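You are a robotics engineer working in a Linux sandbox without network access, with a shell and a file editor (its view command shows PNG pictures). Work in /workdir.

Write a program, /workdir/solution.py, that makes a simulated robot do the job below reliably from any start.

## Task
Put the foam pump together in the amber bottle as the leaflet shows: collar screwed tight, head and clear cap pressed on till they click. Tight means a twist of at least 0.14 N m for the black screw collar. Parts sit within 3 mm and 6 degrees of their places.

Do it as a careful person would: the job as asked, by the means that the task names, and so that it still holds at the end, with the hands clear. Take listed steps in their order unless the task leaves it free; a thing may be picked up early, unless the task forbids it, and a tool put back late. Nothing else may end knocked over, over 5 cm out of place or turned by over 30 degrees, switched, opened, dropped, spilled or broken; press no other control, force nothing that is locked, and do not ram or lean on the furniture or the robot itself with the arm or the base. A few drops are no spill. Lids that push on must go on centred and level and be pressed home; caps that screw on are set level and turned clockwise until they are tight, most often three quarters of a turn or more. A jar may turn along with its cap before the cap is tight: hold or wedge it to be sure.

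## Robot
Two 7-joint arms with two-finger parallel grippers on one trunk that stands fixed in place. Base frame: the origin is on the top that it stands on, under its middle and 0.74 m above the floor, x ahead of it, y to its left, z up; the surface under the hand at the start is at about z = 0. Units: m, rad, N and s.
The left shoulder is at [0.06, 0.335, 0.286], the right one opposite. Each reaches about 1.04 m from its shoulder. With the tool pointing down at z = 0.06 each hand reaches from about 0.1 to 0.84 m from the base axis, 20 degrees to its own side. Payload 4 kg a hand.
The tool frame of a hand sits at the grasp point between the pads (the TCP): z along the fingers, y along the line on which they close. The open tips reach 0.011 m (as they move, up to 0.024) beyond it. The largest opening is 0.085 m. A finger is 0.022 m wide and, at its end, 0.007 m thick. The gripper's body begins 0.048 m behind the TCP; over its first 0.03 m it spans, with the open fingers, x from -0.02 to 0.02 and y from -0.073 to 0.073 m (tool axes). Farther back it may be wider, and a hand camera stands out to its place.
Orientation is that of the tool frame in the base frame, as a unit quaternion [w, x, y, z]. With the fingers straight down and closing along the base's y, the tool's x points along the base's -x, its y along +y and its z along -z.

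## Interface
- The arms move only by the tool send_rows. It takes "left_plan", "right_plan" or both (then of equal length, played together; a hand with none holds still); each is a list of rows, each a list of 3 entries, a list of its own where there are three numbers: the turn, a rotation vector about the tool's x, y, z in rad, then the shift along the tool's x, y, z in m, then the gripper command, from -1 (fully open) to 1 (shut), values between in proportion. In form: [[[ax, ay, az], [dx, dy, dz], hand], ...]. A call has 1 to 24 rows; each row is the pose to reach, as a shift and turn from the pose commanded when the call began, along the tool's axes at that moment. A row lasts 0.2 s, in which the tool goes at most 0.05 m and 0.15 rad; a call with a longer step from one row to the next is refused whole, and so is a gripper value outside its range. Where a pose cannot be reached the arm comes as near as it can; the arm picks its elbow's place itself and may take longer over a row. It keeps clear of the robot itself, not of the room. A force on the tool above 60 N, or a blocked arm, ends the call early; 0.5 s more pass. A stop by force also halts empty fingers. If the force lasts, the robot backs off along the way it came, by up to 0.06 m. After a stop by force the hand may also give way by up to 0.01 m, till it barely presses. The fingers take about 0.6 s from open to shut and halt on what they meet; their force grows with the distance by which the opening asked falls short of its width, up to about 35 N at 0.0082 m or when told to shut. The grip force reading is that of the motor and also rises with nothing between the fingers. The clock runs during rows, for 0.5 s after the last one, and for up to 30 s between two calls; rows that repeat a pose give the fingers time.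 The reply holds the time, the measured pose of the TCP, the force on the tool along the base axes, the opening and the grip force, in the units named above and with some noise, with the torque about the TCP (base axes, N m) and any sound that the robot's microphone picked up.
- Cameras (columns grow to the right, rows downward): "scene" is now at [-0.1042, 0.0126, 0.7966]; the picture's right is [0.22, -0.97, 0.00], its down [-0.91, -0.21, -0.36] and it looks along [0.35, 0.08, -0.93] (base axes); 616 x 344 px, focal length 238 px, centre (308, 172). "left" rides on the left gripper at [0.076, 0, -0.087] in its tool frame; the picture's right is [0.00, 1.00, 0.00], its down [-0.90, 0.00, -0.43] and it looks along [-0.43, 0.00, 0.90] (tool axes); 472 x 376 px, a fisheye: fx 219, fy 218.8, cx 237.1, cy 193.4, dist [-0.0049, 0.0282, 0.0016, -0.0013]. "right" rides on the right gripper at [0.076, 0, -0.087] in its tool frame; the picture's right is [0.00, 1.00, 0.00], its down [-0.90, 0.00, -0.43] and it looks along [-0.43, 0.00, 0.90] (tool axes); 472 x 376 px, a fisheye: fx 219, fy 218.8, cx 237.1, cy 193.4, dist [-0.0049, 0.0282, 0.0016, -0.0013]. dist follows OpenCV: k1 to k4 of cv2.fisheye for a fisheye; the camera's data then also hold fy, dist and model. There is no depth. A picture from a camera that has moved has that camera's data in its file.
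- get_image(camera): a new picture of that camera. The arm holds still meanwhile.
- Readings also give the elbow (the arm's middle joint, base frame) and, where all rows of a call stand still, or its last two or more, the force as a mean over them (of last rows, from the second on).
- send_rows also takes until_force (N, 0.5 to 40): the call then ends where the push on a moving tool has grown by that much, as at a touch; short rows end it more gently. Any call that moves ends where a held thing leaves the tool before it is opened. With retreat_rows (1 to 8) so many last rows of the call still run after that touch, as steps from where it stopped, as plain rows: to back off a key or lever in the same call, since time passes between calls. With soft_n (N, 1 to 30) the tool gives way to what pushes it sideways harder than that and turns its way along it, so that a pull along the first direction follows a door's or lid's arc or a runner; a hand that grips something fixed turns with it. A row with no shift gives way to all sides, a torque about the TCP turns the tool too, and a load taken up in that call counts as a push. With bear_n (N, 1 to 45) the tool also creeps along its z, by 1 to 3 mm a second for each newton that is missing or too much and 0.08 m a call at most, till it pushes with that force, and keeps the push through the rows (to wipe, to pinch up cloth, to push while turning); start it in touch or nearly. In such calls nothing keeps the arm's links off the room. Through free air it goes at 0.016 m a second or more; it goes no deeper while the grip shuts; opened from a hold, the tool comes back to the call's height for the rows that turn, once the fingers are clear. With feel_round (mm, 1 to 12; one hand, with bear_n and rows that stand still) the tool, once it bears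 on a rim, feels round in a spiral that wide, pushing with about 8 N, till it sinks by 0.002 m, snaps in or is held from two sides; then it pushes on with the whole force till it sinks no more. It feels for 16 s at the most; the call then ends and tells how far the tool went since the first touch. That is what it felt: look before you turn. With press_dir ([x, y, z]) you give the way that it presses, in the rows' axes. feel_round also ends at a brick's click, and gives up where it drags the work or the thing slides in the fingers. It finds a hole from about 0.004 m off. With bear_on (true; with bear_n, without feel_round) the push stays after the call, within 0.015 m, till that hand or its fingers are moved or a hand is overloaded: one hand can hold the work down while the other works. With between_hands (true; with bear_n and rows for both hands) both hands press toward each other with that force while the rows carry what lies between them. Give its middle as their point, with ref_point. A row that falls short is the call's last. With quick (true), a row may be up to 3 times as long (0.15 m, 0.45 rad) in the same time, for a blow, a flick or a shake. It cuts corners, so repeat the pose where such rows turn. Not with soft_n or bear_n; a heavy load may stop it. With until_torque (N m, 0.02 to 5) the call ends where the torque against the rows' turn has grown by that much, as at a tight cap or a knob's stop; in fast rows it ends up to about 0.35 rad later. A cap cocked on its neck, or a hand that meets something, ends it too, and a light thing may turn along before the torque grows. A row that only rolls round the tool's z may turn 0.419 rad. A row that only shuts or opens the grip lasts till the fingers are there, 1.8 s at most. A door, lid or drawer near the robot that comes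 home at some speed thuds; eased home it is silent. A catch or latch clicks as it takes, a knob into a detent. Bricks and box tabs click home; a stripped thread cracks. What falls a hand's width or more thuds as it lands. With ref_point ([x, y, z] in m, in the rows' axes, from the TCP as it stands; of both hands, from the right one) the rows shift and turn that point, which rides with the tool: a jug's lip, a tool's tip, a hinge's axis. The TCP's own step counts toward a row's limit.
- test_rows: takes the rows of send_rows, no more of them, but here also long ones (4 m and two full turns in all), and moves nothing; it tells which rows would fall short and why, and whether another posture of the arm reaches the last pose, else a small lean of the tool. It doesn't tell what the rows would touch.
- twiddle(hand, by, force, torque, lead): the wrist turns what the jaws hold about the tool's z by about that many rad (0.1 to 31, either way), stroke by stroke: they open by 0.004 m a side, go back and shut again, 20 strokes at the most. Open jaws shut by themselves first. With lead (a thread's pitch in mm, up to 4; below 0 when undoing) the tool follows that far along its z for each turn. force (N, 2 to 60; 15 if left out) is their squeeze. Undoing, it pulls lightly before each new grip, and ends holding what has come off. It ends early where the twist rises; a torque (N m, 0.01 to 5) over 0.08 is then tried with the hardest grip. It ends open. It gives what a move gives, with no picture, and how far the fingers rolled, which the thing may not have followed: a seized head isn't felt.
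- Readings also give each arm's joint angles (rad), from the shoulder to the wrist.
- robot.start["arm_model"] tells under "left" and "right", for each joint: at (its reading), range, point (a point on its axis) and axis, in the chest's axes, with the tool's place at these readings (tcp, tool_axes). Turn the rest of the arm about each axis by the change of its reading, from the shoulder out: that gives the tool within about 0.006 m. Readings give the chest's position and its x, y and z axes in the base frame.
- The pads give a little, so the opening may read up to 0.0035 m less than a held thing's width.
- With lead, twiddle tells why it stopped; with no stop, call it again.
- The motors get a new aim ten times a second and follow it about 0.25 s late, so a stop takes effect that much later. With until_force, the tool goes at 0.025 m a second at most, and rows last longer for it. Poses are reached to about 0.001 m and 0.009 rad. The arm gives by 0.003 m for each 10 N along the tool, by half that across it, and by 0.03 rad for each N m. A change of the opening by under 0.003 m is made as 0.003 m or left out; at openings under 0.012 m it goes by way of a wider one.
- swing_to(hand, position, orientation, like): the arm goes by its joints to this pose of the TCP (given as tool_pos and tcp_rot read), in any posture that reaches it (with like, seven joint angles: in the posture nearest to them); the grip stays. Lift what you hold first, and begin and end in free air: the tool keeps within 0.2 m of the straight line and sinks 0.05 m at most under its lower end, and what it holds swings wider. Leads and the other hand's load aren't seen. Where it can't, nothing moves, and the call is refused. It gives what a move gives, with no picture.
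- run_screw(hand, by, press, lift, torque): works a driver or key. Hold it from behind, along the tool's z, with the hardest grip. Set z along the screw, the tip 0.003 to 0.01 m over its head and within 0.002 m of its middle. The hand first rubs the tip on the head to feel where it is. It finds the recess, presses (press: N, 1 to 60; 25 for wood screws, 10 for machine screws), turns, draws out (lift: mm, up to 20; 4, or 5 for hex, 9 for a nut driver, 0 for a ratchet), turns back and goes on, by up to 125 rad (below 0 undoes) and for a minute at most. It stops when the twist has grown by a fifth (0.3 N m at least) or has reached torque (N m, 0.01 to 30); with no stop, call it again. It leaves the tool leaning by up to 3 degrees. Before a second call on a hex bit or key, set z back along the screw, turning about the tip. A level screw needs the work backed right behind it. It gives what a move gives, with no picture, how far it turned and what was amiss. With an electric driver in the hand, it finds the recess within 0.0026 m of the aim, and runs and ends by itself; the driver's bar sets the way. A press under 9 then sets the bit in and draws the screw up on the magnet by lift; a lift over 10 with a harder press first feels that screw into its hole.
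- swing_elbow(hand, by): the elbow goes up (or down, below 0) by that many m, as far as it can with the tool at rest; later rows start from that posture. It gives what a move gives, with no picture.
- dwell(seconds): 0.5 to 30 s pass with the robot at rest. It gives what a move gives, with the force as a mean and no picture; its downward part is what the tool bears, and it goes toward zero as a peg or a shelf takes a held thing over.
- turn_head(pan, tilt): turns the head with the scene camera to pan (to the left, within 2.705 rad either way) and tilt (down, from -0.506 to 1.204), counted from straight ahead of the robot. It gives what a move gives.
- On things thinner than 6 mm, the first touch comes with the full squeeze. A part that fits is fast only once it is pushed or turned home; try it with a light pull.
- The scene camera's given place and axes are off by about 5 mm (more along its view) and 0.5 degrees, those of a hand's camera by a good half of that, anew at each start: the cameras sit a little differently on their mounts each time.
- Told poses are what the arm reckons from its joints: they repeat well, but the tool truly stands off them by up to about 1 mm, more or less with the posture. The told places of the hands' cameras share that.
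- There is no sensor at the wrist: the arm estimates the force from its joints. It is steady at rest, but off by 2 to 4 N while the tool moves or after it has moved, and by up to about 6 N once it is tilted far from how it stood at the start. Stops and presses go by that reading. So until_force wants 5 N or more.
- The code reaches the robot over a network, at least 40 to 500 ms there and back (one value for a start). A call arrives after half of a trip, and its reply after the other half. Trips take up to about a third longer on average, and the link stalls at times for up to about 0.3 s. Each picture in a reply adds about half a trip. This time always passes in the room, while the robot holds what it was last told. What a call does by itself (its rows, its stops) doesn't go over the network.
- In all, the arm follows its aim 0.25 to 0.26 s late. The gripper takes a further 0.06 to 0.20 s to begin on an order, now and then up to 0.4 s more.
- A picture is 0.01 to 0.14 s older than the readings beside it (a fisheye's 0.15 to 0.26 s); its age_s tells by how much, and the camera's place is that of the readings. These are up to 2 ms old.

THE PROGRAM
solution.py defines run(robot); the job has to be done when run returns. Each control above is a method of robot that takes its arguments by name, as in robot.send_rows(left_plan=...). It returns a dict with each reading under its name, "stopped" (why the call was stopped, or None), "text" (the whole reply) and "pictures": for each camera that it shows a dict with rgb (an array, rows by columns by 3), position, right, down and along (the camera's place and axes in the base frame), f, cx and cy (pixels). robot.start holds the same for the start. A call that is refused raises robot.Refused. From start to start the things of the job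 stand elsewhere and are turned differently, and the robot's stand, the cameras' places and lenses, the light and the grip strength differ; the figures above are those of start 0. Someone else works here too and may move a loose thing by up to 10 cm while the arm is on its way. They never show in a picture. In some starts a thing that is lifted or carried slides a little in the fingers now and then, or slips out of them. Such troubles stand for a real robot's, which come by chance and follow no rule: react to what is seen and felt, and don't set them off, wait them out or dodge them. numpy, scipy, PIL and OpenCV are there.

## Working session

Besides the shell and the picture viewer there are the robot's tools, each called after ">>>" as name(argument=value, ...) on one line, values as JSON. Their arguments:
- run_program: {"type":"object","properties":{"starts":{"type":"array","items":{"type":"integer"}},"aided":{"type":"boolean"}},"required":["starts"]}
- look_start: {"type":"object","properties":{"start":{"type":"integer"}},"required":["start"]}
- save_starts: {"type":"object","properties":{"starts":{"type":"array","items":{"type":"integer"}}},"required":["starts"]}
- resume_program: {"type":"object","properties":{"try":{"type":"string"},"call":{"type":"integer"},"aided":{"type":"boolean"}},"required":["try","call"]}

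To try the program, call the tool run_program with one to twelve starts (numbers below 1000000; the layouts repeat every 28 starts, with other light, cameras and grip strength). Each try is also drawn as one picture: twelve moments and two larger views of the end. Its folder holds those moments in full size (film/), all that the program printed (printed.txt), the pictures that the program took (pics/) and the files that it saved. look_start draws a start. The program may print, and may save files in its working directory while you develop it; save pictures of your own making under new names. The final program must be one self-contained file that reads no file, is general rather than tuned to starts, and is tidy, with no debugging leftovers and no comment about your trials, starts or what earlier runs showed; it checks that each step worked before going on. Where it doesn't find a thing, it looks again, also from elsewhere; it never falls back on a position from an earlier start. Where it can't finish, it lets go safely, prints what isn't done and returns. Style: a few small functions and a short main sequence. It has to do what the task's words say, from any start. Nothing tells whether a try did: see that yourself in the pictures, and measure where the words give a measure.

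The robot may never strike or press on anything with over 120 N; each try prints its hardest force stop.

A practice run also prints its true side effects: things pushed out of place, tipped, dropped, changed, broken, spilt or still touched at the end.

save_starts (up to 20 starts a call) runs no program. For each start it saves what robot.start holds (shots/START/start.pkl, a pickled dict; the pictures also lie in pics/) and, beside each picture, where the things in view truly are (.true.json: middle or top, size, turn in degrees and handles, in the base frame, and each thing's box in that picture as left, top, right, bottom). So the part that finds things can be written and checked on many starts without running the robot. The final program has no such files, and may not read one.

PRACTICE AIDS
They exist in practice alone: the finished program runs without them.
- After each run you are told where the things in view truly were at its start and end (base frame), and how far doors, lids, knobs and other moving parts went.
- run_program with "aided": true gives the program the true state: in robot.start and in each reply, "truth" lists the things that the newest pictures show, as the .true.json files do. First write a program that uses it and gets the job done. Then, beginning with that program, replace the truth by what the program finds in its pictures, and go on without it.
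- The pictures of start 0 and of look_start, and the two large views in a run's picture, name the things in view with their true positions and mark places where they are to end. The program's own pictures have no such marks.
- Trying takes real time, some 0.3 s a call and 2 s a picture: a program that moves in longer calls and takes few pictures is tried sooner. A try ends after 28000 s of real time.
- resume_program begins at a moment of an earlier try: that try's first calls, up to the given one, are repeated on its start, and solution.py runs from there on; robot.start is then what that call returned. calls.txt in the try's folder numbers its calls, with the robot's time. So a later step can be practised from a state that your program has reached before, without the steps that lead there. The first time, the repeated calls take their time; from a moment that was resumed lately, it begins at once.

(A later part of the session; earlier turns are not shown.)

```bash
cd /workdir; cat src/c_parts.py src/d_vision.py
```

```text
# ---------------------------------------------------------------- the things of the job

@dataclass(frozen=True)
class Band:
    """A stretch of a part's axis that may be gripped, and the width there; a ring's wall lies off the axis."""
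    low: float
    high: float
    width: float
    off: float = 0.0


@dataclass(eq=False)
class Thing:
    """Shape and handling data; a thing's frame is at its foot, with z up as it sits in the bottle."""
    name: str
    colour: str
    solids: list
    holes: list = ()          # mouths of its bores, which show as edges
    bands: tuple = ()
    seat: float = 0.0         # height of its foot when it rests in its place
    drop: float = 0.0         # how far above its seat it may be let go
    rest: float = 90.0        # tilt of its axis in degrees when it lies on its side

    def __post_init__(self):
        sizes = [np.where(np.isinf(half), half[0], half) for _, half in self.solids]
        self.height, self.size = top_of(self.solids), np.max(sizes)
        self.middle = np.average([frame[:3, 3] for frame, _ in self.solids], 0, np.prod(sizes, 1))
        self.skin = np.vstack([carry(frame, heading(around(16)) * half[0] + z * Z) for frame, half in self.solids if np.isinf(half[1])
                               for z in np.linspace(-half[2], half[2], 2 + int(half[2] / 0.005))] + [np.zeros((0, 3))])


def top_of(solids):
    return max(frame[2, 3] + half[2] for frame, half in solids if frame[2, 2] > 0.5)


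def bands(*rows):
    return tuple(Band(*MM * np.array(row)) for row in rows)


def mouths(*rows, at=(0, 0)):
    return lathed(*[(height - 0.01, height + 0.01, width) for height, width in rows], at=at)


SPOUT = block(pose([0.0095, 0, 0.024]), [0.019, 0.009, 0.007])
BOTTLE = Thing("amber bottle", "amber", lathed((0, 88, 56), (98, 113, 41)), mouths((113, 36)), bands((15, 80, 56)))
SEAL = Thing("neck seal", "red", lathed((0, 6, 34), (6, 9, 40)), mouths((9, 28.5)), bands((6, 9, 10, 14.6)), 0.107)
BARREL = Thing("pump barrel", "white", lathed((0, 53, 6), (53, 81, 16), (81, 118, 28), (106, 109.5, 39)), mouths((118, 23)),
               bands((106, 109.5, 39), (109.5, 118, 28.5), (88, 106, 28)), 0.010, drop=0.012, rest=81)
SPRING = Thing("pump spring", "white", lathed((0, 52, 10)), [], bands((20, 52, 10)), 0.066, drop=0.03)
PISTON = Thing("teal piston", "teal", lathed((0, 14, 22), (14, 52, 13.8)), mouths((52, 10.5)), bands((14, 52, 13.8)), 0.108, rest=96)
COLLAR = Thing("black screw collar", "black", lathed((0, 27, 47.5), (27, 33, 43), (33, 37, 24)), mouths((37, 15)), bands((4, 27, 47)), 0.1075)
GAUZE = Thing("yellow gauze insert", "yellow", lathed((0, 20, 9)), [], bands((0, 20, 9)), 0.150, drop=0.003)
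HEAD = Thing("white pump head", "white", lathed((0, 14, 20), (14, 30, 24)) + [SPOUT], mouths((0, 15.5)), bands((14, 30, 24), (0, 14, 20)), 0.146)
CAP = Thing("clear dust cap", "clear", lathed((0, 53, 47)), [], bands((20, 53, 47)), 0.1295)
PARTS = [SEAL, BARREL, SPRING, PISTON, COLLAR, GAUZE, HEAD, CAP]

STATIONS = {SEAL: (-105, -40, 21), SPRING: (-35, -40, 9), GAUZE: (35, -40, 21), HEAD: (105, -40, 9),
            PISTON: (-105, 40, 9), COLLAR: (-35, 40, 9), CAP: (35, 40, 9), BARREL: (105, 40, 13)}
PEGS = {SEAL: [(9, 21, 32), (21, 26.5, 25)], SPRING: [(9, 27, 22)], GAUZE: [(9, 27, 19.5)], HEAD: [(9, 18, 11.5)],
        PISTON: [(9, 17, 8)], COLLAR: [(9, 17, 25)], CAP: [(9, 16, 35.5)], BARREL: [(9, 93, 32)]}
BOARD = Thing("pump drying board", "wood", [block(pose([0, 0, 0.0045]), [0.28, 0.15, 0.009])]
              + [solid for part, peg in PEGS.items() for solid in lathed(*peg, at=STATIONS[part][:2])])
LEAFLET = Thing("leaflet", "paper", [block(pose([0, -0.095, 0]) @ turn(X, -0.51) @ pose([0, 0.001, 0.152]), [0.421, 0.002, 0.304])])
EASEL = LEAFLET.solids + [block(pose([0, 0.03, 0.06]), [0.42, 0.13, 0.12]), block(pose([0, 0.04, 0.1]), [0.42, 0.075, 0.2])]
TOP = Thing("table", "table", [block(pose([0, 0, -0.001]), [0.8, 1.22, 0.002])])
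PADS = Thing("open finger pads", "mixed", [block(pose([0, side * y, -0.008]), [0.0217, thick, 0.037])
                                           for side in (-1, 1) for y, thick in ((0.04325, 0.0015), (0.0465, 0.005))])

# Ranges of red over green, blue over green and brightness, as logarithms and counted from the table's.
COLOURS = {"table": [(-0.02, 0.02), (-0.03, 0.03), (-0.6, 0.4)], "wood": [(0.13, 0.21), (-0.35, -0.17), (-0.6, 0.35)],
           "paper": [(0.06, 0.13), (-0.1, -0.03), (0.05, 0.7)], "white": [(0.055, 0.1), (-0.08, -0.02), (-0.3, 0.7)],
           "amber": [(0.27, 0.6), (-0.6, -0.05), (-1.2, -0.2)], "red": [(0.5, 1.2), (-0.5, -0.1), (-0.8, 0.4)],
           "teal": [(-1.0, -0.15), (-0.2, 0.1), (-1.3, 0.2)], "black": [(-0.05, 0.2), (-0.2, 0.1), (-3, -0.7)],
           "yellow": [(0.15, 0.45), (-1.5, -0.5), (-0.8, 0.4)]}


def lowest(part, axes):
    """Height of a part's lowest point over its frame's origin when it is turned like that."""
    ups = [(axes @ frame[:3, 2:], half) for frame, half in part.solids]
    return np.min([up[..., 2, 1] - np.abs(up[..., 2, 0]) * half[2] - np.sqrt(np.abs(1 - up[..., 2, 0] ** 2)) * half[0] for up, half in ups], 0)


def lying(part):
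    """A part's pose when it rests on its side at the origin with its top toward x."""
    frame = turn(Y, np.radians(part.rest))
    return pose(-frame[:3, 2] * part.height / 2 * [1, 1, 0] - lowest(part, (frame @ turn(Z, np.pi / 2))[:3, :3]) * Z) @ frame



# ---------------------------------------------------------------- seeing

BLURS = (3.0, 1.2, 0.0)


def blurred(image, sigma):
    return cv2.GaussianBlur(np.float32(image), (0, 0), sigma) if sigma else np.float32(image)


def sample(image, pixels):
    return cv2.remap(image, pixels, None, cv2.INTER_LINEAR)


def edge_maps(rgb):
    """Edges as (cos, sin) of twice their direction, strong and faint ones alike, at each of the blurs."""
    smooth = blurred(rgb, 0.7)
    dx, dy = cv2.Scharr(smooth, -1, 1, 0), cv2.Scharr(smooth, -1, 0, 1)
    power = (dx * dx + dy * dy).sum(2)
    scale = cv2.dilate(power, np.ones((5, 5))) + 5 * np.median(power[power > 0])
    edges = np.dstack([(dx * dx - dy * dy).sum(2), 2 * (dx * dy).sum(2)]) / scale[..., None]
    return {blur: blurred(edges, blur) * np.float32(np.hypot(1, blur)) for blur in BLURS}


class View:
    """One picture with its camera, its colours as against the table's, its edges and how far the robot lets it see."""

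    def __init__(self, picture, balls, error=np.eye(4)):
        axes = Rotation.from_matrix(np.column_stack([picture[key] for key in ("right", "down", "along")])).as_matrix()
        self.frame, self.lens = pose(picture["position"], axes) @ error, picture.get("dist")
        self.focal, self.centre = np.array([picture["f"], picture.get("fy", picture["f"])]), np.array([picture["cx"], picture["cy"]]) - 0.5
        tone = np.log(np.float32(picture["rgb"]) + 12)
        self.edges = edge_maps(picture["rgb"])
        flat = (np.dstack(np.meshgrid(np.arange(0, tone.shape[1], 2), np.arange(0, tone.shape[0], 2))) + 0.01 - self.centre) / self.focal
        angles = np.linspace(0, 1.5, 300)
        angle = np.interp(norm(flat, axis=-1, keepdims=True), self.bent(angles), angles)
        self.rays = np.dstack([unit(flat) * np.sin(angle), np.cos(angle)])
        self.free = np.where(angle[..., 0] < 1.02, np.float32(9), 0)
        for ball in carry(inv(self.frame), balls):
            along, square = self.rays @ ball[:3], ball[:3] @ ball[:3] - ball[3] ** 2
            hit = along > np.sqrt(square) if square > 0 else along > 9
            self.free[hit] = np.minimum(self.free[hit], along[hit] - ball[3] / 2)
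        red, green, blue = cv2.split(blurred(tone, 0.7))
        hues = np.dstack([red - green, blue - green, (red + green + blue) / 3])
        ground = np.stack(np.meshgrid(np.arange(0, 0.5, 0.01), np.arange(-0.5, 0.5, 0.01), [0]), -1).reshape(-1, 3)
        ground = ground[self.sees(ground, self.free)]
        tints = sample(blurred(hues, 2), self.pixels(ground)[None])[0] if len(ground) else hues[0]
        self.hues = hues - np.median(tints[np.argsort(tints[:, 0] - tints[:, 1] - 0.05 * tints[:, 2])[:1 + len(tints) // 3]], 0)

    @property
    def eye(self):
        return self.frame[:3, 3]

    def bent(self, angle):
        return np.tan(np.minimum(angle, 1.5)) if self.lens is None else angle * np.polyval([*self.lens[::-1], 1], angle * angle)

    def pixels(self, points, frame=np.eye(4)):
        """Where the points of a frame, or of a stack of frames, fall in the picture."""
        local = carry(inv(self.frame) @ frame, points)
        across = np.hypot(local[..., 0], local[..., 1]) + 1e-9
        return np.float32(local[..., :2] * (self.bent(np.arctan2(across, local[..., 2])) / across)[..., None] * self.focal + self.centre)

    def depth(self, solids):
        """How far each ray runs free, at half the picture's size."""
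        depth = self.free.copy()
        for frame, half in moved(inv(self.frame), solids):
            middle, size = frame[:3, 3], norm(np.where(np.isinf(half), 0, half))
            near = self.rays @ middle > np.sqrt(middle @ middle - size ** 2) if norm(middle) > size else depth > 0
            depth[near] = np.minimum(depth[near], first_hit(np.zeros(3), self.rays[near], [(frame, half)]))
        return depth

    def sees(self, points, depth):
        column, row = np.int32(np.clip(self.pixels(points) / 2 + 1.5, 0, np.add(depth.shape[::-1], 1))).T
        return np.pad(depth, 1)[row, column] > norm(points - self.eye, axis=1) - 0.008

    def share(self, colour):
        """How much each pixel looks like a colour, from 0 to 1."""
        if colour not in COLOURS:
            return np.full(self.hues.shape[:2], 0.4, np.float32)
        low, high = np.float32(COLOURS[colour]).T
        return np.exp(-np.square((self.hues - np.clip(self.hues, low, high)) / np.float32([0.02, 0.04, 0.15])).sum(2))


def edges_of(frame, half, eye, step):
    """Points along the rims and flanks of a rod or the edges of a block: place, tangent times length, inward direction."""
    spaced = [np.linspace(-1, 1, 2 * int(min(size, 1) / step) + 5)[1::2, None] for size in 2 * half]
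    if np.isinf(half[1]):
        radial, local = heading(around(int(6.3 * half[0] / step) + 8)), (eye - frame[:3, 3]) @ frame[:3, :3]
        lines = [(half[0] * radial + end * half[2] * Z, 2 * np.pi * half[0] * np.cross(Z, radial)) for end in (-1, 1)]
        swing = np.arccos(min(1, half[0] / norm(local[:2])))
        lines += [(half[0] * heading(np.arctan2(local[1], local[0]) + side * swing) + spaced[2] * half[2] * Z, 2 * half[2] * Z) for side in (-1, 1)]
    else:
        lines = [(np.roll([0, *corner], k) * half + spaced[k] * np.roll(X, k) * half, 2 * np.roll(X, k) * half)
                 for k in range(3) for corner in itertools.product((-1, 1), repeat=2)]
    points, tangents = np.vstack([line for line, _ in lines]), np.vstack([0 * line + way / len(line) for line, way in lines])
    return carry(frame, points), tangents @ frame[:3, :3].T, -points @ frame[:3, :3].T


class Match:
    """Rates poses of one thing by how well its outline meets the edges and colours of one view."""

    def __init__(self, thing, view, others):
        self.thing, self.view, self.depth = thing, view, cv2.erode(view.depth(others), np.ones((3, 3)))
        share = view.share(thing.colour)
        self.shares = {blur: blurred(share, blur) for blur in BLURS}

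    def outline(self, place, blur):
        """What is seen of the outline: points just inside and outside it, lengths in pixels, and where colour counts."""
        thing, eye = self.thing, carry(inv(place), self.view.eye[None])[0]
        pixel = norm(eye) / self.view.focal[0]
        step = max((2 + 1.5 * blur) * pixel, max(half[np.isfinite(half)].max() for _, half in thing.solids) / 25)
        pieces = [edges_of(frame, half, eye, step) for frame, half in [*thing.solids, *thing.holes]]
        points, tangents, inward = map(np.vstack, zip(*pieces))
        solid = np.arange(len(points)) < sum(len(piece[0]) for piece in pieces[:len(thing.solids)])
        span = norm(points - eye, axis=1)
        rays = (points - eye) / span[:, None]
        seen = (first_hit(eye, rays, thing.solids) > span - 0.0015) & self.view.sees(carry(place, points), self.depth)
        normals = np.cross(tangents, rays) + 1e-12
        lengths = norm(normals, axis=1) / span * self.view.focal[0] * np.where(solid, 1, 0.5)
        normals = unit(normals) * (np.sign((normals * inward).sum(1)) * span * (1.5 + blur / 2) / self.view.focal[0])[:, None]
        return np.vstack([(points + normals)[seen], (points - normals)[seen]]), lengths[seen], solid[seen]

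    def rate(self, outline, places, blur):
        points, lengths, solid = outline
        if not len(points):
            return np.zeros(len(places))
        inner, outer = np.split(self.view.pixels(points, places), 2, 1)
        dx, dy = np.moveaxis(inner - outer, -1, 0)
        cos, sin = np.moveaxis(sample(self.view.edges[blur], (inner + outer) / 2), -1, 0)
        edge = np.clip((cos * (dx * dx - dy * dy) + 2 * sin * dx * dy) / (dx * dx + dy * dy + 1e-9), -0.3, 1)
        colour = sample(self.shares[blur], inner) - 0.5 * sample(self.shares[blur], outer) - 0.25
        return (edge - 0.15 + colour * solid * (1 if blur else 0.2)) @ lengths


def climb(rate, spread, rounds=6, count=90):
    """The best-rated vector near zero, by drawing tries and narrowing in on the better ones; also what spread is left."""
    mean, shape = 0 * spread, np.diag(spread)
    for _ in range(rounds):
        draws = random.standard_normal((count // 2, len(shape))) @ shape
        draws = np.vstack([draws, -draws])
        best = draws[np.argsort(-rate(mean + draws))[:count // 9]]
        mean, shape = mean + best.mean(0), np.linalg.qr(np.vstack([0.45 * shape, 0.85 * best / np.sqrt(len(best))]), "r")
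    return mean


def nudge(change, pivot=np.zeros(3)):
    """Rigid moves from shifts and turns about a point."""
    return pose(pivot + change[..., :3], Rotation.from_rotvec(change[..., 3:]).as_matrix()) @ pose(-pivot)


@dataclass
class Find:
    place: np.ndarray
    score: float              # grows with the length of outline that the pictures bear out
    length: float             # of the outline that should be seen, in pixels

    @property
    def quality(self):
        return self.score / (self.length + 20)


def fit(matches, place, spread, ground=[], blurs=BLURS, rounds=6):
    """Refine a pose that may be off by the given shifts and turns; with ground, the thing tends to come to rest on it."""
    thing = matches[0].thing
    for stage, blur in enumerate(blurs):
        outlines, middle = [match.outline(place, blur) for match in matches], carry(place, thing.middle[None])[0]
        length, support = sum(outline[1].sum() for outline in outlines), nearby(ground, middle, 2 * thing.size + 0.04) * (thing in PARTS)

        def likeness(places):
            return sum(match.rate(outline, places, blur) for match, outline in zip(matches, outlines))

        def rate(changes):
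            places = nudge(changes, middle) @ place
            sunk = np.maximum(0, -distance(carry(places, thing.skin), support).min(1)) if support else 0
            return likeness(places) - bool(support) * length * 30 / (1 + blur) * (changes[:, 2] + 3 * sunk)
        place = nudge(climb(rate, np.multiply(spread, 0.4 ** stage), rounds), middle) @ place
    return Find(place, likeness(place[None])[0], length)


def seeds(matches, centre, radius, ground):
    """Spots on the ground over which the views agree on the thing's colour; for a colourless thing, spots all over."""
    thing = matches[0].thing
    steps = np.arange(-radius, radius, max(thing.size / 15, 0.003))
    spots = np.stack(np.meshgrid(centre[0] + steps, centre[1] + steps, [0]), -1).reshape(-1, 3)
    votes = np.zeros(len(spots))
    for height in (0.01, 0.02, 0.03) if thing in PARTS else [min(thing.middle[2], 0.05)]:
        points = spots + height * Z
        seen = [match.view.sees(points, match.depth) for match in matches]
        shares = [sample(match.shares[BLURS[1]], match.view.pixels(points).reshape(len(steps), -1, 2)).ravel() for match in matches]
        votes = np.maximum(votes, np.multiply(seen, shares).sum(0) / (np.sum(seen, 0) + 1))
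    allowed = (distance(spots, ground) < 0.002) & (norm((spots - centre)[:, :2], axis=1) < radius)
    votes = allowed * blurred((votes * allowed).reshape(len(steps), -1), 0.5 * thing.size / (steps[1] - steps[0])).ravel()
    least = 0.25 * votes.max()
    while votes.max() > least:
        spot = spots[votes.argmax()]
        votes[norm(spots - spot, axis=1) < max(thing.size, 0.015)] = 0
        yield spot


def stances(thing, tumbled):
    """The ways a thing may stand or lie with its middle over the origin."""
    if thing not in PARTS:
        ways = turn(Z, around(1 if thing is BOTTLE else 24))
    else:
        rolls = [turn(Z, roll) for roll in ((-1.2, 1.2) if thing is HEAD else (0,))]
        ways = [flip @ turn(Z, yaw) for flip in (np.eye(4), turn(X, np.pi))[:1 + tumbled] for yaw in around(8 if thing is HEAD else 1)]
        ways += [turn(Z, yaw) @ lying(thing) @ roll for yaw in around(16) for roll in rolls if tumbled]
    return [pose(-carry(way, thing.middle[None])[0] * [1, 1, 0]) @ way for way in ways]


def settled(thing, place, ground):
    """The pose raised or lowered till the thing touches the table or the board."""
    skin = carry(place, thing.skin)
    floor = np.where(distance(skin * [1, 1, 0] + 0.005 * Z, ground) < 0, 0.009, 0)
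    return lifted(place, np.max(floor - skin[:, 2])) if len(skin) else place


def freedom(thing, shift, angle):
    """How a thing at rest may be off: parts in any way, the others only along the table."""
    return [shift, shift, 0.4 * shift, angle, angle, angle] if thing in PARTS else [shift, shift, 0, 0, 0, angle * (thing is not BOTTLE)]


def search(matches, centre, radius, ground, tumbled=True, count=5, blurs=BLURS):
    """The best find of a thing on the ground within a circle."""
    thing = matches[0].thing
    reach, rough = max(0.3 * thing.size, 0.005), []
    for spot in itertools.islice(seeds(matches, centre, radius, ground), count):
        near = sorted(matches, key=lambda match: norm(match.view.eye - spot) - match.view.sees(spot[None] + 0.02 * Z, match.depth)[0])[:3]
        for stance in stances(thing, tumbled):
            start = settled(thing, pose(spot) @ stance, ground)
            rough.append(fit(near, start, [reach, reach, 0, 0, 0, 0.12], blurs=BLURS[:1], rounds=2 if thing in PARTS else 4))
    rough.sort(key=lambda find: -find.score)
    finds = [fit(matches, find.place, freedom(thing, 0.6 * reach, 0.1), ground, (blurs[0], *blurs)) for find in rough[:5]]
    return max(finds, key=lambda find: find.score, default=Find(np.eye(4), 0, 0))
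```

```bash
cd /workdir; cat src/e_plan.py src/f_bench.py
```

```text
# ---------------------------------------------------------------- planning grasps

@dataclass
class Grasp:
    tool: np.ndarray          # the tool's pose in the part's frame
    width: float
    opening: float
    cost: float


def holds(band, tilt):
    """Tool poses at this tilt from a part's axis that hold the band, and what each lacks of a perfect hold."""
    heights = [band.low + 0.0102] if band.off else np.arange(band.low - 0.006, band.high + 0.008, 0.002)
    backs = np.arange(0, 0.011, 0.002) * np.sign(np.sin(tilt)) if abs(np.sin(tilt)) > 0.1 else [0]
    tools = pose([(-back, band.off, height) for back in backs for height in heights])
    tools = tools @ turn(Y, -tilt) @ TOOL_DOWN @ pose([0, 0, 0.01 - tip_reach(band.width)])
    x, _, z = np.moveaxis(carry(inv(tools), np.outer(np.linspace(band.low, band.high, 15), Z)), -1, 0)
    behind = tip_reach(band.width) - z
    inside = np.min([0.011 - np.abs(x), behind, 0.037 - behind], 0)
    depth, length = inside.max(-1), (inside > 0).mean(-1) * (band.high - band.low)
    lack = 2 * np.maximum(0, 1 - depth / 0.008) + np.maximum(0, 1 - length / 0.014)
    good = (depth > 0.0025) & (length > min(0.005, 0.8 * (band.high - band.low)))
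    return tools[good], lack[good]


def release_height(part, width, tools, below):
    """How far above its seat the part has to be let go for the fingers to clear what is below."""
    fingers = np.vstack([hand_points(width), hand_points(width + 0.008)])
    heights = np.r_[np.arange(0, part.drop + MM / 2, MM), np.inf]
    clear = [gap(carry(lifted(tools, part.seat + h), fingers), below) > (-MM if part is SEAL else 1.5 * MM) for h in heights[:-1]]
    return heights[np.argmax(clear + [np.full(np.shape(clear[0]), True)], 0)]


def approach(tool):
    return pose(0.05 * unit(Z - tool[..., :3, 2])) @ tool


def best_grasp(part, band, place, options, costs, solids):
    """The cheapest of some like tool poses, if any fits, counting also how narrowly the hand gets there."""
    own = [] if band.off else moved(place, part.solids)
    wider = [(frame, half) for frame, half in own if half[0] > band.width / 2 + MM or abs(frame[:3, 2] @ place[:3, 2]) < 0.5]
    tools, least = place @ options, (0.5 if band.off else 1.2) * MM
    shut = gap(carry(tools, hand_points(band.width)), solids + wider)
    order = np.argsort(costs + 100 * np.maximum(0, 0.005 - shut) + 100 * (shut < least))[:4]
    order, found = order[shut[order] > least], []
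    for play in ((0.005,) if band.off else (0.009, 0.006, 0.004)) if len(order) else ():
        opening = band.width + 2 * play
        way = np.linspace(tools[order], approach(tools[order]), 5)
        room = np.minimum(gap(carry(way, hand_points(opening)), solids + own).min(0), shut[order])
        total = costs[order] + 100 * np.maximum(0, 0.005 - room) + 20 * np.maximum(0, 0.012 - room) + 40 * (0.009 - play)
        found += [Grasp(options[i], band.width, opening, cost) for i, cost, fits in zip(order, total, room > least) if fits]
        if room[0] > 0.005:
            break
    return sorted(found, key=lambda grasp: grasp.cost)[:1]


def grasps(part, place, solids, below=None):
    """Grasps of a part where it lies, cheapest first; with below, only such as can also put it into the bottle."""
    solids = nearby(solids + MAST + ARM_BASES, place[:3, 3], 0.3)
    kinds, found, drops = [], [], {}
    for band in part.bands:
        for tilt in [0] if band.off else np.radians(np.arange(-165, 181, 15)):
            tools, lack = holds(band, tilt)
            for azimuth in np.arctan2(place[2, 1], place[2, 0]) + around(24) if len(tools) else []:
                up = (place @ turn(Z, azimuth) @ tools[0])[2, :3]
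                if up[2] < 0.01 and abs(up[1]) < 0.4:
                    awkward = 0.8 * (1 + up[2]) + 0.25 * abs(tilt) + 1.5 * max(0, -up[0]) + 2 * abs(up[1])
                    kinds.append((band, tilt, turn(Z, azimuth) @ tools, lack + awkward))
    for band, tilt, options, costs in sorted(kinds, key=lambda kind: kind[3].min()):
        found.sort(key=lambda grasp: -grasp.cost)
        while found and found[-1].cost < costs.min() + 0.3:
            yield found.pop()
        if (band, tilt) not in drops:
            drops[band, tilt] = 0 if below is None else release_height(part, band.width, options, below)
        costs = costs + 30 * drops[band, tilt]
        if costs.min() < np.inf:
            found += best_grasp(part, band, place, options[costs < np.inf], costs[costs < np.inf], solids)
    yield from sorted(found, key=lambda grasp: grasp.cost)


# ---------------------------------------------------------------- the two arms in the room

def best_of(options, count):
    """The cheapest of the first few options that exist; an option begins with its cost."""
    return min(itertools.islice(filter(None, options), count), key=lambda option: option[0], default=None)


class Bench:
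    """The arms, what is known of the room and the things, and moves that keep clear of them."""

    def __init__(self, robot):
        self.robot, self.arms = robot, [Arm(robot, "left"), Arm(robot, "right")]
        self.room, self.table = list(TABLE), None
        self.places, self.built, self.parking = {}, [], {}

    def other(self, arm):
        return self.arms[arm is self.arms[0]]

    def stack(self):
        """The bottle and the parts put in so far, in the bottle's frame."""
        return BOTTLE.solids + [solid for part in self.built for solid in moved(pose(part.seat * Z), part.solids)]

    def solids(self, *without):
        shapes = {BOTTLE: self.stack(), LEAFLET: EASEL}
        return self.room + [solid for thing, place in self.places.items() if thing not in without
                            for solid in moved(place, shapes.get(thing, thing.solids))]

    def reach(self, arm, tools, solids, other=None):
        """Cost and posture for the first of some tool poses, such that the rest follow from it by short moves."""
        first = q = arm.chain.postures(tools[0])
        if not len(first):
            return None
        other = self.parked_balls(self.other(arm)) if other is None else other
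        bulk, room, slack = hand_balls(0.05), np.ones(len(q)), np.ones(len(q))
        for tool in tools:
            q, there = arm.chain.follow(q, tool)
            room = np.minimum(room, np.where(there, arm.clearance(q, solids, other, bulk[bulk[:, 3] > 0.02]), -1))
            slack = np.minimum(slack, arm.chain.slack(q))
            good = (room > 0.003) & (slack > 0.04)
            first, q, room, slack = first[good], q[good], room[good], slack[good]
            if not len(q):
                return None
        travel = norm((first - arm.q) * JOINT_WEIGHTS, axis=1)
        cost = 0.12 * travel + 25 * np.maximum(0, 0.04 - room) + 3 * np.maximum(0, 0.3 - slack) + 2 * np.maximum(0, 0.4 - np.abs(q[:, 5]))
        return cost.min(), first[cost.argmin()]

    def clearance(self, arm):
        solids, other, hand = self.solids(), self.other(arm).balls(), arm.hand()
        return lambda q: arm.clearance(q, solids, other, hand)

    def way(self, arm, q, margins=(0.025, 0.018, 0.012, 0.008), rounds=60):
        return next(filter(None, (route(arm.chain, arm.q, q, self.clearance(arm), margin, rounds) for margin in margins)), [])

    def go(self, arm, q):
        """Swing an arm to a posture by a free way, found anew where the arm leaves the planned one."""
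        target = arm.chain.forward(q[None])[0][0]
        for attempt in range(4):
            if attempt:
                side = arm.chain.within(arm.q + 0.25 * random.standard_normal((40, 7)))
                all(map(arm.swing, self.way(arm, side[self.clearance(arm)(side).argmax()], rounds=10)))
            all(map(arm.swing, self.way(arm, q)))
            if np.abs(arm.tool - target).max() < 0.02:
                return
        raise Trouble(f"no free way for the {arm.side} arm")

    def furnish(self, table):
        """Take the room from the table's outline: an edge far from the arms' bases stands at a wall with a shelf."""
        self.table, (frame, half) = table, table
        for axis, sign in itertools.product((0, 1), (1, -1)):
            out = sign * frame[:3, axis]
            edge, facing = frame[:3, 3] @ out + half[axis], turn(Z, np.arctan2(out[1], out[0]))
            self.room.append(block(facing @ pose([edge + 0.95, 0, 0]), [1, 6, 6]))
            if min(edge - base[:3, 3] @ out for base, _ in ARM_BASES) > 0.15:
                fixtures = block(facing @ pose([edge + 0.5, 0, 0]), [1, 6, 6]), block(facing @ pose([edge + 0.3, 0, 1.645]), [1, 6, 2])
                self.room += [solid for solid in fixtures if min(gap(arm.balls(), [solid]) for arm in self.arms) > -0.025]
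        for arm in self.arms:
            if distance(arm.chain.points[3], self.room) < 0.08:
                (arm.chain.high if arm.q[1] < 0 else arm.chain.low)[1] = 0

    def choose_parking(self, arm):
        """A roomy, compact posture away from the work, and easy to get to from the way the arm stands."""
        q = arm.chain.within(arm.q + random.standard_normal((5000, 7)) * [0.9, 0.5, 0.8, 0.5, 0.5, 0.5, 0])
        tool, joints, _ = arm.chain.forward(q)
        balls = np.concatenate([link_balls(tool, joints), tool[:, None, :, 3] * [1, 1, 1, 0.05]], 1)
        span = norm(balls[..., :2] - arm.chain.points[0][:2], axis=2).max(1)
        fit = (span < 0.42) & (balls[..., 2].min(1) > 0.22) & (balls[..., 2].max(1) < 0.8) & (tool[:, 2, 3] < 0.6)
        q, balls = q[fit], balls[fit]
        room = arm.clearance(q, self.solids(), self.other(arm).balls(), hand_balls(OPEN))
        work = (self.places[BOARD][:3, 3] + self.places[BOTTLE][:3, 3]) / 2
        away = np.minimum(distance(balls[..., :3], [rod(work, work + 0.6 * Z, 0)]), 0.5)
        merit = away.mean(1) + away[:, 4:].min(1) + 10 * np.minimum(room, 0.04) - 0.05 * norm(q - arm.q, axis=1)
        self.parking[arm] = next((own for own in q[np.argsort(-merit)[:30]] if self.way(arm, own, [0.02], 5)), arm.q)

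    def parked_balls(self, arm):
        tool, joints, _ = arm.chain.forward(self.parking[arm][None])
        return np.vstack([link_balls(tool, joints)[0], carry(tool[0], hand_balls(OPEN))])

    def parked(self, arm):
        return np.abs(arm.q - self.parking[arm]).max() < 0.2

    def park(self, arm):
        if not self.parked(arm):
            self.go(arm, self.parking[arm])

    def send(self, arm, q):
        """Bring one arm to a posture with the other out of its way."""
        self.park(self.other(arm))
        self.go(arm, q)

    def plan_look(self, point, span, earlier=(), leans=(0, 0.6), arms=None):
        """Cost, arm and posture for a clear sight of a point, from another side than the earlier camera places."""
        solids = self.solids()

        def option(arm):
            frame = turn(Z, random.uniform(0, 7)) @ turn(Y, random.uniform(*leans)) @ turn(Z, random.uniform(0, 7))
            eye = point + span * frame[:3, 2]
            tool = pose(eye) @ frame @ TOOL_DOWN @ turn(Y, 0.15) @ pose(-CAMERA_PLACE)
            hidden = first_hit(eye, -frame[None, :3, 2], solids + MAST + ARM_BASES)[0] < span - 0.04
            found = not hidden and gap(carry(tool, arm.hand()), solids + MAST + ARM_BASES) > 0.025 and self.reach(arm, [tool], solids)
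            if found and gap(link_balls(*arm.chain.forward(found[1][None])[:2])[0], [rod(eye, point, 0.01)]) > 0:
                alike = sum(max(0, 0.55 - norm(unit(place - point) - frame[:3, 2])) for place in earlier)
                return found[0] + 5 * alike + 0.5 * (not self.parked(self.other(arm))), arm, found[1]
        return best_of((option(arm) for _ in range(150) for arm in arms or self.arms), 16)

    def plan_pick(self, arm, part, grasp):
        tool = self.places[part] @ grasp.tool
        return self.reach(arm, [approach(tool), tool, lifted(tool, self.lift(part))], self.solids(part))

    def lift(self, part):
        """How far a part has to rise to come free of what it stands on or in."""
        balls, heights = carry(self.places[part], balls_of(part.solids)), np.arange(0.04, 0.14, 0.01)
        free = gap(carry(pose(np.outer(heights, Z)), balls), self.solids(part)) > 0.005
        return heights[np.argmax(free)]

    def plan_put(self, arm, part, grasp, count=24):
        """Cost, posture and the part's pose at its seat."""
        solids, hand = self.solids(part, BOTTLE), hand_balls(grasp.width + 0.008)
        rise = self.hover_height(part)

        def option(yaw):
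            seat = lifted(self.places[BOTTLE], part.seat) @ turn(Z, yaw)
            tools = lifted(seat @ grasp.tool, np.array([rise, 0.0, 0.05]))
            found = gap(carry(tools, hand), solids + MAST + ARM_BASES).min() > 0.008 and self.reach(arm, tools, solids)
            return found and (*found, seat)
        return best_of(map(option, around(24)[np.arange(24) * 7 % 24]), count)

    def hover_height(self, part):
        """How far above its seat a part is well clear of the bottle and what sticks out of it."""
        return top_of(self.stack()) + 0.02 - part.seat

    def plan_direct(self, part):
        """Cost, arm, grasp and posture for taking a part so that it can go straight into the bottle."""
        puts = {}

        def option(grasp, arm):
            pick, key = self.plan_pick(arm, part, grasp), (arm, *np.round(grasp.tool[2, :3], 2))
            if pick and key not in puts:
                puts[key] = self.plan_put(arm, part, grasp, 3)
            return pick and puts[key] and (grasp.cost + pick[0] + puts[key][0], arm, grasp, pick[1])
        choices = grasps(part, self.places[part], self.solids(part), self.stack())
        return best_of((option(grasp, arm) for grasp in choices for arm in self.arms), 8)

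    def free_spots(self, part):
        """Free places on the table, best first: roomy, near the bottle and not too near an arm's base."""
        grid = np.stack(np.meshgrid(np.arange(0.1, 0.6, 0.025), np.arange(-0.6, 0.5, 0.025), [0.012]), -1).reshape(-1, 3)
        things = self.solids(part)[1:] + MAST + ARM_BASES
        room = np.minimum(distance(grid[:, None] + np.outer([0, 0.08], Z), things).min(1), -distance(grid, [self.table]))
        spans = np.array([norm((grid - arm.chain.points[0])[:, :2], axis=1) for arm in self.arms])
        cost = 20 * np.maximum(0, 0.11 - room) + norm(grid - self.places[BOTTLE][:3, 3], axis=1)
        cost += 10 * np.maximum(0, np.abs(spans - 0.46) - 0.17).sum(0) + random.uniform(0, 0.1, len(grid))
        order = np.argsort(cost)
        return grid[order[room[order] > 0.05]][:5] * [1, 1, 0]

    def plan_set_down(self, arm, part, grasp, standing):
        """Cost, posture and the part's pose for setting it on the table, on its foot or else on its side."""
        solids = self.solids(part)
        hand = np.vstack([hand_points(grasp.width), hand_points(grasp.width + 0.012)])

        def option(spot, yaw, rest):
            place = pose(spot) @ turn(Z, yaw) @ rest
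            tools = lifted(place @ grasp.tool, np.array([0.05, 0.001]))
            clear = gap(carry(tools, hand), solids + MAST + ARM_BASES).min() > 0.5 * MM
            found = clear and self.reach(arm, tools, solids)
            return found and (*found, place)
        roll = np.arctan2(grasp.tool[0, 1], grasp.tool[1, 1])
        rests = [np.eye(4)] if standing else [lying(part) @ turn(Z, roll + flip) for flip in (0, np.pi)]
        rests = [rest for rest in rests if (rest @ grasp.tool)[2, 2] < -0.2]
        return best_of(itertools.starmap(option, itertools.product(self.free_spots(part), around(12), rests)), 6)

    def plan_shift(self, part, standing):
        """Cost, arm, grasp and posture for taking a part so that it can be set down in a better way."""
        puts = {}

        def option(grasp, arm):
            pick, key = self.plan_pick(arm, part, grasp), (arm, *np.round(grasp.tool[2], 3))
            if pick and key not in puts:
                puts[key] = self.plan_set_down(arm, part, grasp, standing)
            return pick and puts[key] and (grasp.cost + pick[0] + puts[key][0], arm, grasp, pick[1])
        choices = grasps(part, self.places[part], self.solids(part))
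        return best_of((option(grasp, arm) for grasp in choices for arm in self.arms), 4)
```

```bash
cd /workdir; for f in dev/vis.py dev/tparts.py dev/tscene.py dev/par.sh dev/aid.py dev/ds.py dev/build.sh dev/exp12.py dev/sub.py; do echo "### $f"; cat $f; done
```

```text
### dev/vis.py
import sys, pickle, time, json, glob
sys.path.insert(0,'/workdir/dev')
from ds import dataset
from truth import truth as start_truth
exec(''.join(open(f).read() for f in sorted(glob.glob('/workdir/src/[a-f]_*.py')))+open('/workdir/dev/aid.py').read())
np.set_printoptions(precision=3,suppress=True,linewidth=170)
class R: pass
class Case:
    def __init__(s,n):
        s.n=n; s.d=dataset(n); s.log=s.d['log']; r=R(); r.start=s.d['start']; s.bench=Bench(r); s.arms=s.bench.arms
        if n in (5,19): s.log=s.log[:19 if n==5 else 20]
        s.truth={}
        for e in s.log:
            for t in e['truth']:
                if t['centre'][2]<.5 and t['name'] in NAMES: s.truth.setdefault(NAMES[t['name']],t)
        s.true={k:true_pose(t) for k,t in s.truth.items()}
        if BOARD not in s.true:
            p=s.true[SEAL]; s.true[BOARD]=pose((p@[0.105,0.04,0,1])[:3]*[1,1,0],p[:3,:3])
        B=abs(s.true[BOARD][1,0])<.9; s.table=block(turn(Z, np.pi / 4) @ pose([0.126, -0.211, 0]) if B else pose([0.336, 0.2, 0]), [0.8, 1.22, 1])
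    def pose_arms(s,i):
        e=s.log[i]
        for a,q,t,w in zip(s.arms,e['q'],e['tool'],e['width']): a.q,a.tool,a.width=q,t,w
    def balls(s,i):
        s.pose_arms(i); return np.vstack([a.balls() for a in s.arms])
    def tagged(s,*tags): return [i for i,e in enumerate(s.log) if e['tag'] in tags]
    def view(s,i,error=np.eye(4),balls=True):
        b=s.balls(i); return View(s.log[i]['pic'],b if balls else b[:0],error)
def overlay(rgb,view,items,centre=None,half=60,scale=4,others=[]):
    rgb=np.asarray(rgb)
    if centre is None: x0,y0,w,h=0,0,rgb.shape[1],rgb.shape[0]
    else:
        u=view.pixels(np.array([centre]))[0]; x0,y0,w,h=int(u[0])-half,int(u[1])-half,2*half,2*half
    M=np.array([[scale,0,-x0*scale],[0,scale,-y0*scale]],float)
    im=cv2.warpAffine(np.ascontiguousarray(rgb[:,:,::-1]),M,(int(w*scale),int(h*scale)),flags=cv2.INTER_CUBIC)
    im=(255*(im/255.)**.8).astype(np.uint8)
    for k,(thing,place) in enumerate(items):
        m=Match(thing,view,others); pts,_,_=m.outline(place,0.)
        if not len(pts): continue
        a,b=np.split(view.pixels(pts,place),2); 
        for u in ((a+b)/2-[x0,y0])*scale: cv2.circle(im,(int(u[0]*16),int(u[1]*16)),12,[(0,255,0),(255,0,255),(0,255,255)][k%3],-1,cv2.LINE_AA,4)
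    return im
def sheet(ims,cols,out='/tmp/m.png'):
    ims=ims+[0*ims[0]]*(-len(ims)%cols); cv2.imwrite(out,np.vstack([np.hstack(ims[k:k+cols]) for k in range(0,len(ims),cols)]))
def label(im,s): cv2.putText(im,s,(3,13),0,0.45,(0,255,255),1); return im
def bundle(c,side,idx=None,things=None,verbose=False):
    idx=[i for i,e in enumerate(c.log) if e['cam']==side] if idx is None else idx
    if len(idx)>10: idx=idx[::len(idx)//10+1]+idx[1:4:2]
    views=[c.view(i) for i in idx]
    others=MAST+ARM_BASES+[s for k,p in c.true.items() if k not in (BOARD,LEAFLET) and c.truth[k]['tilt']<3 for s in moved(p,k.solids)]
    ms=[Match(BOARD,v,others) for v in views]
    place,err=c.true[BOARD],np.eye(4)
    for blur,k in ((3.,1),(1.2,.5),(0.,.2),(0.,.1)):
        rel=[v.frame@inv(err)@inv(v.frame) for v in views]
        outs=[m.outline(r@place,blur) for m,r in zip(ms,rel)]
        def split(x): return nudge(np.c_[x[:,:2],np.zeros((len(x),3)),x[:,2]],place[:3,3])@place, err@nudge(x[:,3:])
        def rate(x):
            P,E=split(x); return sum(m.rate(o,m.view.frame@inv(E)@inv(m.view.frame)@P,blur) for m,o in zip(ms,outs))
        x=climb(rate,k*np.array([.002,.002,.01,.002,.002,.002,.005,.005,.005]),10,120)
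        q=rate(x[None])[0]/sum(o[1].sum() for o in outs)
        place,err=[a[0] for a in split(x[None])]
    return place,err,q,len(idx)
def vec(E): return np.r_[E[:3,3]*1000,np.degrees(Rotation.from_matrix(E[:3,:3]).as_rotvec())]
def main_side(c): return max(('left','right'),key=lambda s:sum(e['cam']==s for e in c.log))
import os
CAL={k:v for f in (0,1) if os.path.exists(f'/workdir/dev/calib{f}.pkl') for k,v in pickle.load(open(f'/workdir/dev/calib{f}.pkl','rb')).items()}
def tune(make,x0,pairs,steps=(1,.5,.25),span=3,fixed=()):
    x=np.array(x0,float)
    def score(x):
        th=make(x); tot=0
        for m,P in pairs:
            m.thing=th; tot+=m.rate(m.outline(P,0.),P[None],0.)[0]
        return tot
    for st in steps:
        for j in range(len(x)):
            if j in fixed: continue
            ds=np.arange(-span,span+1)*st; sc=[score(x+d*np.eye(len(x))[j]) for d in ds]; x[j]+=ds[np.argmax(sc)]
    return x,score(x)/len(pairs),score(np.array(x0,float))/len(pairs)
def pad_error(c,s):
    idx=[i for i,e in enumerate(c.log) if e['cam']==s][:3]
    if not idx: return np.eye(4)
    views=[c.view(i,balls=False) for i in idx]
    for v,i in zip(views,idx): v.frame=inv(c.log[i]['tool'][s=='right'])@v.frame
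    f=fit([Match(PADS,v,[]) for v in views],np.eye(4),[.003,.003,.003,0,0,.004],blurs=(3.,3.,1.2,0.))
    return inv(views[0].frame)@inv(f.place)@views[0].frame
def disc(centre,radius,pitch):
    g=np.stack(np.meshgrid(*[np.arange(-radius,radius,pitch)]*2,[0]),-1).reshape(-1,3); return g[norm(g,axis=1)<radius]+np.multiply(centre,[1,1,0])
def yaw_of(P): return np.degrees(np.arctan2(P[1,0],P[0,0]))
def setup(n,tags=('survey',)):
    c=Case(n); pl,E=pickle.load(open(f'/tmp/found{n}.pkl','rb')); pl={NAMES[k]:v for k,v in pl.items()}
    idx=c.tagged(*tags); views=[c.view(i,E[c.log[i]['cam']]) for i in idx]
    others=MAST[:3]+ARM_BASES+moved(c.true[LEAFLET],EASEL)+moved(pl[BOARD],BOARD.solids); ground=moved(c.table[0],TOP.solids)+moved(pl[BOARD],BOARD.solids)
    return c,pl,views,[c.log[i]['pic']['rgb'] for i in idx],others,ground
### dev/tparts.py
exec(open('/workdir/dev/vis.py').read())
def centre_of(th,P): return (P@[0.0035*(th is HEAD),0,th.height/2,1])[:3]
def err(c,th,f):
    t=c.truth.get(th)
    if not t: return '%s ?'%th.name
    d=(centre_of(th,f.place)-t['centre'])*1000; tilt=np.degrees(np.arccos(f.place[2,2]))
    return '%s %s%4.1f %4.1f %4.1f %3.0f q%.2f'%(th.name.split()[-1][:4],'!!' if norm(d)>4 or abs(tilt-t['tilt'])>8 else '',*d,tilt-t['tilt'],f.quality)
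if __name__=='__main__':
  for n in map(int,sys.argv[1:]):
    c=Case(n); t0=time.time(); E={s:pad_error(c,s) for s in ('left','right')}
    views=[c.view(i,E[c.log[i]['cam']]) for i in c.tagged('survey')]; s=f'{n:2d}'
    others=MAST[:3]+ARM_BASES+moved(c.true[LEAFLET],EASEL); places={}
    ms=[Match(BOARD,v,others) for v in views]; start=nudge(np.array([.01,-.008,0,0,0,.02]),c.true[BOARD][:3,3])@c.true[BOARD]
    fs=[fit(ms,start@turn(Z,a),freedom(BOARD,.008,.02),blurs=(3,3,1.2,0)) for a in (0,np.pi)]; s+=' board %.0f/%.0f'%(fs[0].score,fs[1].score)
    board=max(fs,key=lambda f:f.score).place; places[BOARD]=board
    ground=moved(c.table[0],TOP.solids)+moved(board,BOARD.solids); others+=moved(board,BOARD.solids)
    for th in (BOTTLE,COLLAR,PISTON,BARREL,HEAD,CAP):
        ms=[Match(th,v,others) for v in views]
        f=search(ms,board[:3,3],.33,ground,tumbled=th not in (CAP,COLLAR,BOTTLE),count=200 if th is CAP else 4)
        if th in STATIONS:
            g=fit(ms,board@pose(MM*np.array(STATIONS[th])),[.001,.001,0,.01,.01,0],blurs=BLURS[1:])
            if g.score>f.score: f=g
        s+=' | '+err(c,th,f); others+=moved(f.place,th.solids); places[th]=f.place
    pickle.dump(({k.name:v for k,v in places.items()},E),open(f'/tmp/found{n}.pkl','wb'))
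    print(s,round(time.time()-t0),flush=True)
### dev/tscene.py
exec(open('/workdir/dev/vis.py').read())
for n in map(int,sys.argv[1:]):
    c=Case(n); t0=time.time(); views=[c.view(i) for i in c.tagged('room')]+[View(c.d['pics'][s],c.balls(0)) for s in ('left','right')]; others=MAST[:3]+ARM_BASES; s=f'{n:2d}'
    ground=TABLE
    for th,true in ((TOP,c.table[0]),(LEAFLET,c.true[LEAFLET]),(BOARD,c.true[BOARD]),(BOTTLE,c.true[BOTTLE])):
        f=search([Match(th,v,others) for v in (views if th in (LEAFLET,) else views[:3])],np.array([.2,0,0]),.8,ground,count=2 if th is TOP else 5,blurs=BLURS[:2])
        d=(f.place[:2,3]-true[:2,3])*1000; dy=(yaw_of(f.place)-yaw_of(true)+90)%180-90 if th in (TOP,BOARD) else (yaw_of(f.place)-yaw_of(true)+180)%360-180
        s+=' | %s %4.0f %4.0f %4.0f q%.2f'%(th.name[:5],*d,dy*(th is not BOTTLE),f.quality)
        if th is TOP: ground=moved(f.place,TOP.solids)
        else: others=others+moved(f.place,EASEL if th is LEAFLET else th.solids)
    print(s,round(time.time()-t0,1),flush=True)
### dev/par.sh
#!/bin/bash
# dev/par.sh script [starts...]
export OMP_NUM_THREADS=1 OPENBLAS_NUM_THREADS=1; s=$1; shift; a=(${@:-$(seq 0 27)}); e=(); o=()
for i in "${!a[@]}"; do if ((i%2)); then o+=(${a[i]}); else e+=(${a[i]}); fi; done
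python3 $s ${e[@]} > /tmp/a.txt & python3 $s ${o[@]} > /tmp/b.txt; wait; sort -s -n -k1,1 /tmp/a.txt /tmp/b.txt
### dev/aid.py

# ---- dev aids
NAMES = {t.name: t for t in PARTS + [BOTTLE, BOARD, LEAFLET]}
def true_pose(t, head=None):
    thing = NAMES[t['name']]; c = np.array(t['centre']); yaw = np.radians(t['yaw']); tilt = np.radians(t['tilt'])
    if thing in (BOARD, LEAFLET, BOTTLE): return pose(c * [1, 1, 0]) @ turn(Z, yaw)
    if t['tilt'] < 3: F = turn(Z, yaw)
    elif t['tilt'] > 170: F = turn(Z, yaw) @ turn(X, np.pi)
    elif thing is HEAD:
        h = yaw - np.pi / 2 if head is None else head
        F = turn(Z, h) @ turn(Y, tilt) @ turn(Z, np.sign(np.sin(yaw - h)) * np.radians(66))
    else: F = turn(Z, 0. if head is None else head) @ turn(Y, tilt)
    return pose(c) @ F @ pose(-thing.height / 2 * Z)
def true_room(bench, board):
    B = abs(board[1, 0]) < 0.9
    bench.furnish(block(turn(Z, np.pi / 4) @ pose([0.126, -0.211, 0]) if B else pose([0.336, 0.2, 0]), [0.8, 1.22, 1]))
def true_bench(robot, truth, heads={}):
    bench = Bench(robot)
    for t in truth:
        if t['centre'][2] < 0.5 and t['name'] in NAMES: bench.places[NAMES[t['name']]] = true_pose(t, heads.get(t['name']))
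    if BOARD not in bench.places:
        s, g = bench.places[SEAL], bench.places[SPRING]
        bench.places[BOARD] = pose((s @ [0.105, 0.04, 0, 1])[:3] * [1, 1, 0], s[:3, :3])
    for part in (SEAL, SPRING, GAUZE):
        bench.places.setdefault(part, bench.places[BOARD] @ pose(MM * np.array(STATIONS[part])))
    true_room(bench, bench.places[BOARD])
    for arm in bench.arms: bench.choose_parking(arm)
    return bench
def said(rep):
    extra = {k: v for k, v in rep.items() if not k.startswith(('left', 'right', 'chest', 'head', 'text', 'pictures', 'truth', 'stopped')) and k != 't'}
    lines = [l for l in rep['text'].split('\n') if not l.startswith(('left', 'right', 'chest', 'head', 't:', 'stopped'))]
    if extra or lines: print('   TEXT:', ' | '.join(lines), extra)
_swing = Arm.swing
def logged_swing(self, q, halvings=3):
    q0 = self.q
    try: ok = _swing(self, q, halvings)
    except Trouble:
        tl = self.chain.forward(np.array([q0, q]))[0]
        print('STOPPED swing', self.side, np.round(q0, 2), np.round(q, 2), np.round(tl[:, :3, 3], 3)); raise
    if halvings == 3 and (not ok or VERBOSE): print('swing', ok, self.side, np.round(q0, 2).tolist(), np.round(q, 2).tolist(), 'got', np.round(self.q, 2).tolist(), np.round(self.tool[:3, 3], 3), self.reply['t'])
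    return ok
Arm.swing = logged_swing
VERBOSE = False
### dev/ds.py
import pickle, glob
def dataset(n):
    return pickle.load(open(sorted(glob.glob(f'/workdir/runs/04[0-3]_start{n}/log.pkl'))[-1],'rb'))
### dev/build.sh
#!/bin/bash
# usage: dev/build.sh [extra files appended]
cd /workdir && cat src/[a-z]_*.py "$@" > solution.py
### dev/exp12.py

import pickle
def run(robot):
    truth = {t['name']: t for t in robot.start['truth'] if t['centre'][2] < 0.5}; log = []
    def shot(cam, tag):
        r = robot.get_image(camera=cam)
        for t in r['truth']:
            if t['centre'][2] < 0.5: truth[t['name']] = t
        log.append(dict(tag=tag, cam=cam, pic={k: v for k, v in r['pictures'][cam].items()}, truth=r['truth'], q=[a.q for a in arms], tool=[a.tool for a in arms], width=[a.width for a in arms]))
        return np.array(r['pictures'][cam]['position'])
    arms = [Arm(robot, 'left'), Arm(robot, 'right')]
    for pan in (-0.9, 0.9, 0): robot.turn_head(pan=pan, tilt=1.2); shot('scene', 'room')
    b = true_bench(robot, list(truth.values())); arms = b.arms
    keep = {t: b.places[t] for t in b.places}
    for p in PARTS: b.places.pop(p, None)
    mid = (keep[BOARD] @ [-0.07, 0, 0, 1])
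    b.room = b.room + [block(pose(mid[:3], keep[BOARD][:3, :3]), [0.6, 0.3, 0.12])]
    real = b.solids
    def look(point, span, earlier, tag):
        slab = b.room[-1]; b.room[-1] = slab
        plan = b.plan_look(point, span, earlier)
        if not plan: print('no view', tag); return
        try: b.send(plan[1], plan[2])
        except Trouble as e: print(tag, e); return
        earlier.append(shot(plan[1].side, tag))
    for x in (0.14, 0.0, -0.17):
        e = []
        for k in range(2): look((keep[BOARD] @ [x, 0, 0.03, 1])[:3], 0.27, e, 'survey')
    for t in [BOTTLE, BARREL, PISTON, COLLAR, HEAD, CAP, SPRING]:
        if t.name not in truth and t not in keep: continue
        c = np.array(truth[t.name]['centre']) if t.name in truth else keep[t][:3, 3]
        e = []
        for k in range(2): look(np.r_[c[:2], 0.1 if t is BOTTLE else 0.03], 0.2, e, t.name)
    for a in arms:
        try: b.park(a)
        except Trouble as e: print(e)
    shot('scene', 'parked')
    pickle.dump(dict(log=log, start={k: v for k, v in robot.start.items() if k != 'pictures'}, pics=robot.start['pictures']), open('log.pkl', 'wb'))
### dev/sub.py
def sub(p,a,b,c=1):
    p='/workdir/'+p; s=open(p).read(); assert a in s,(p,a); open(p,'w').write(s.replace(a,b,c))
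def between(p,a,b,new):
    p='/workdir/'+p; s=open(p).read(); i=s.index(a); j=s.index(b,i+1) if b else len(s); open(p,'w').write(s[:i]+new+s[j:])
```

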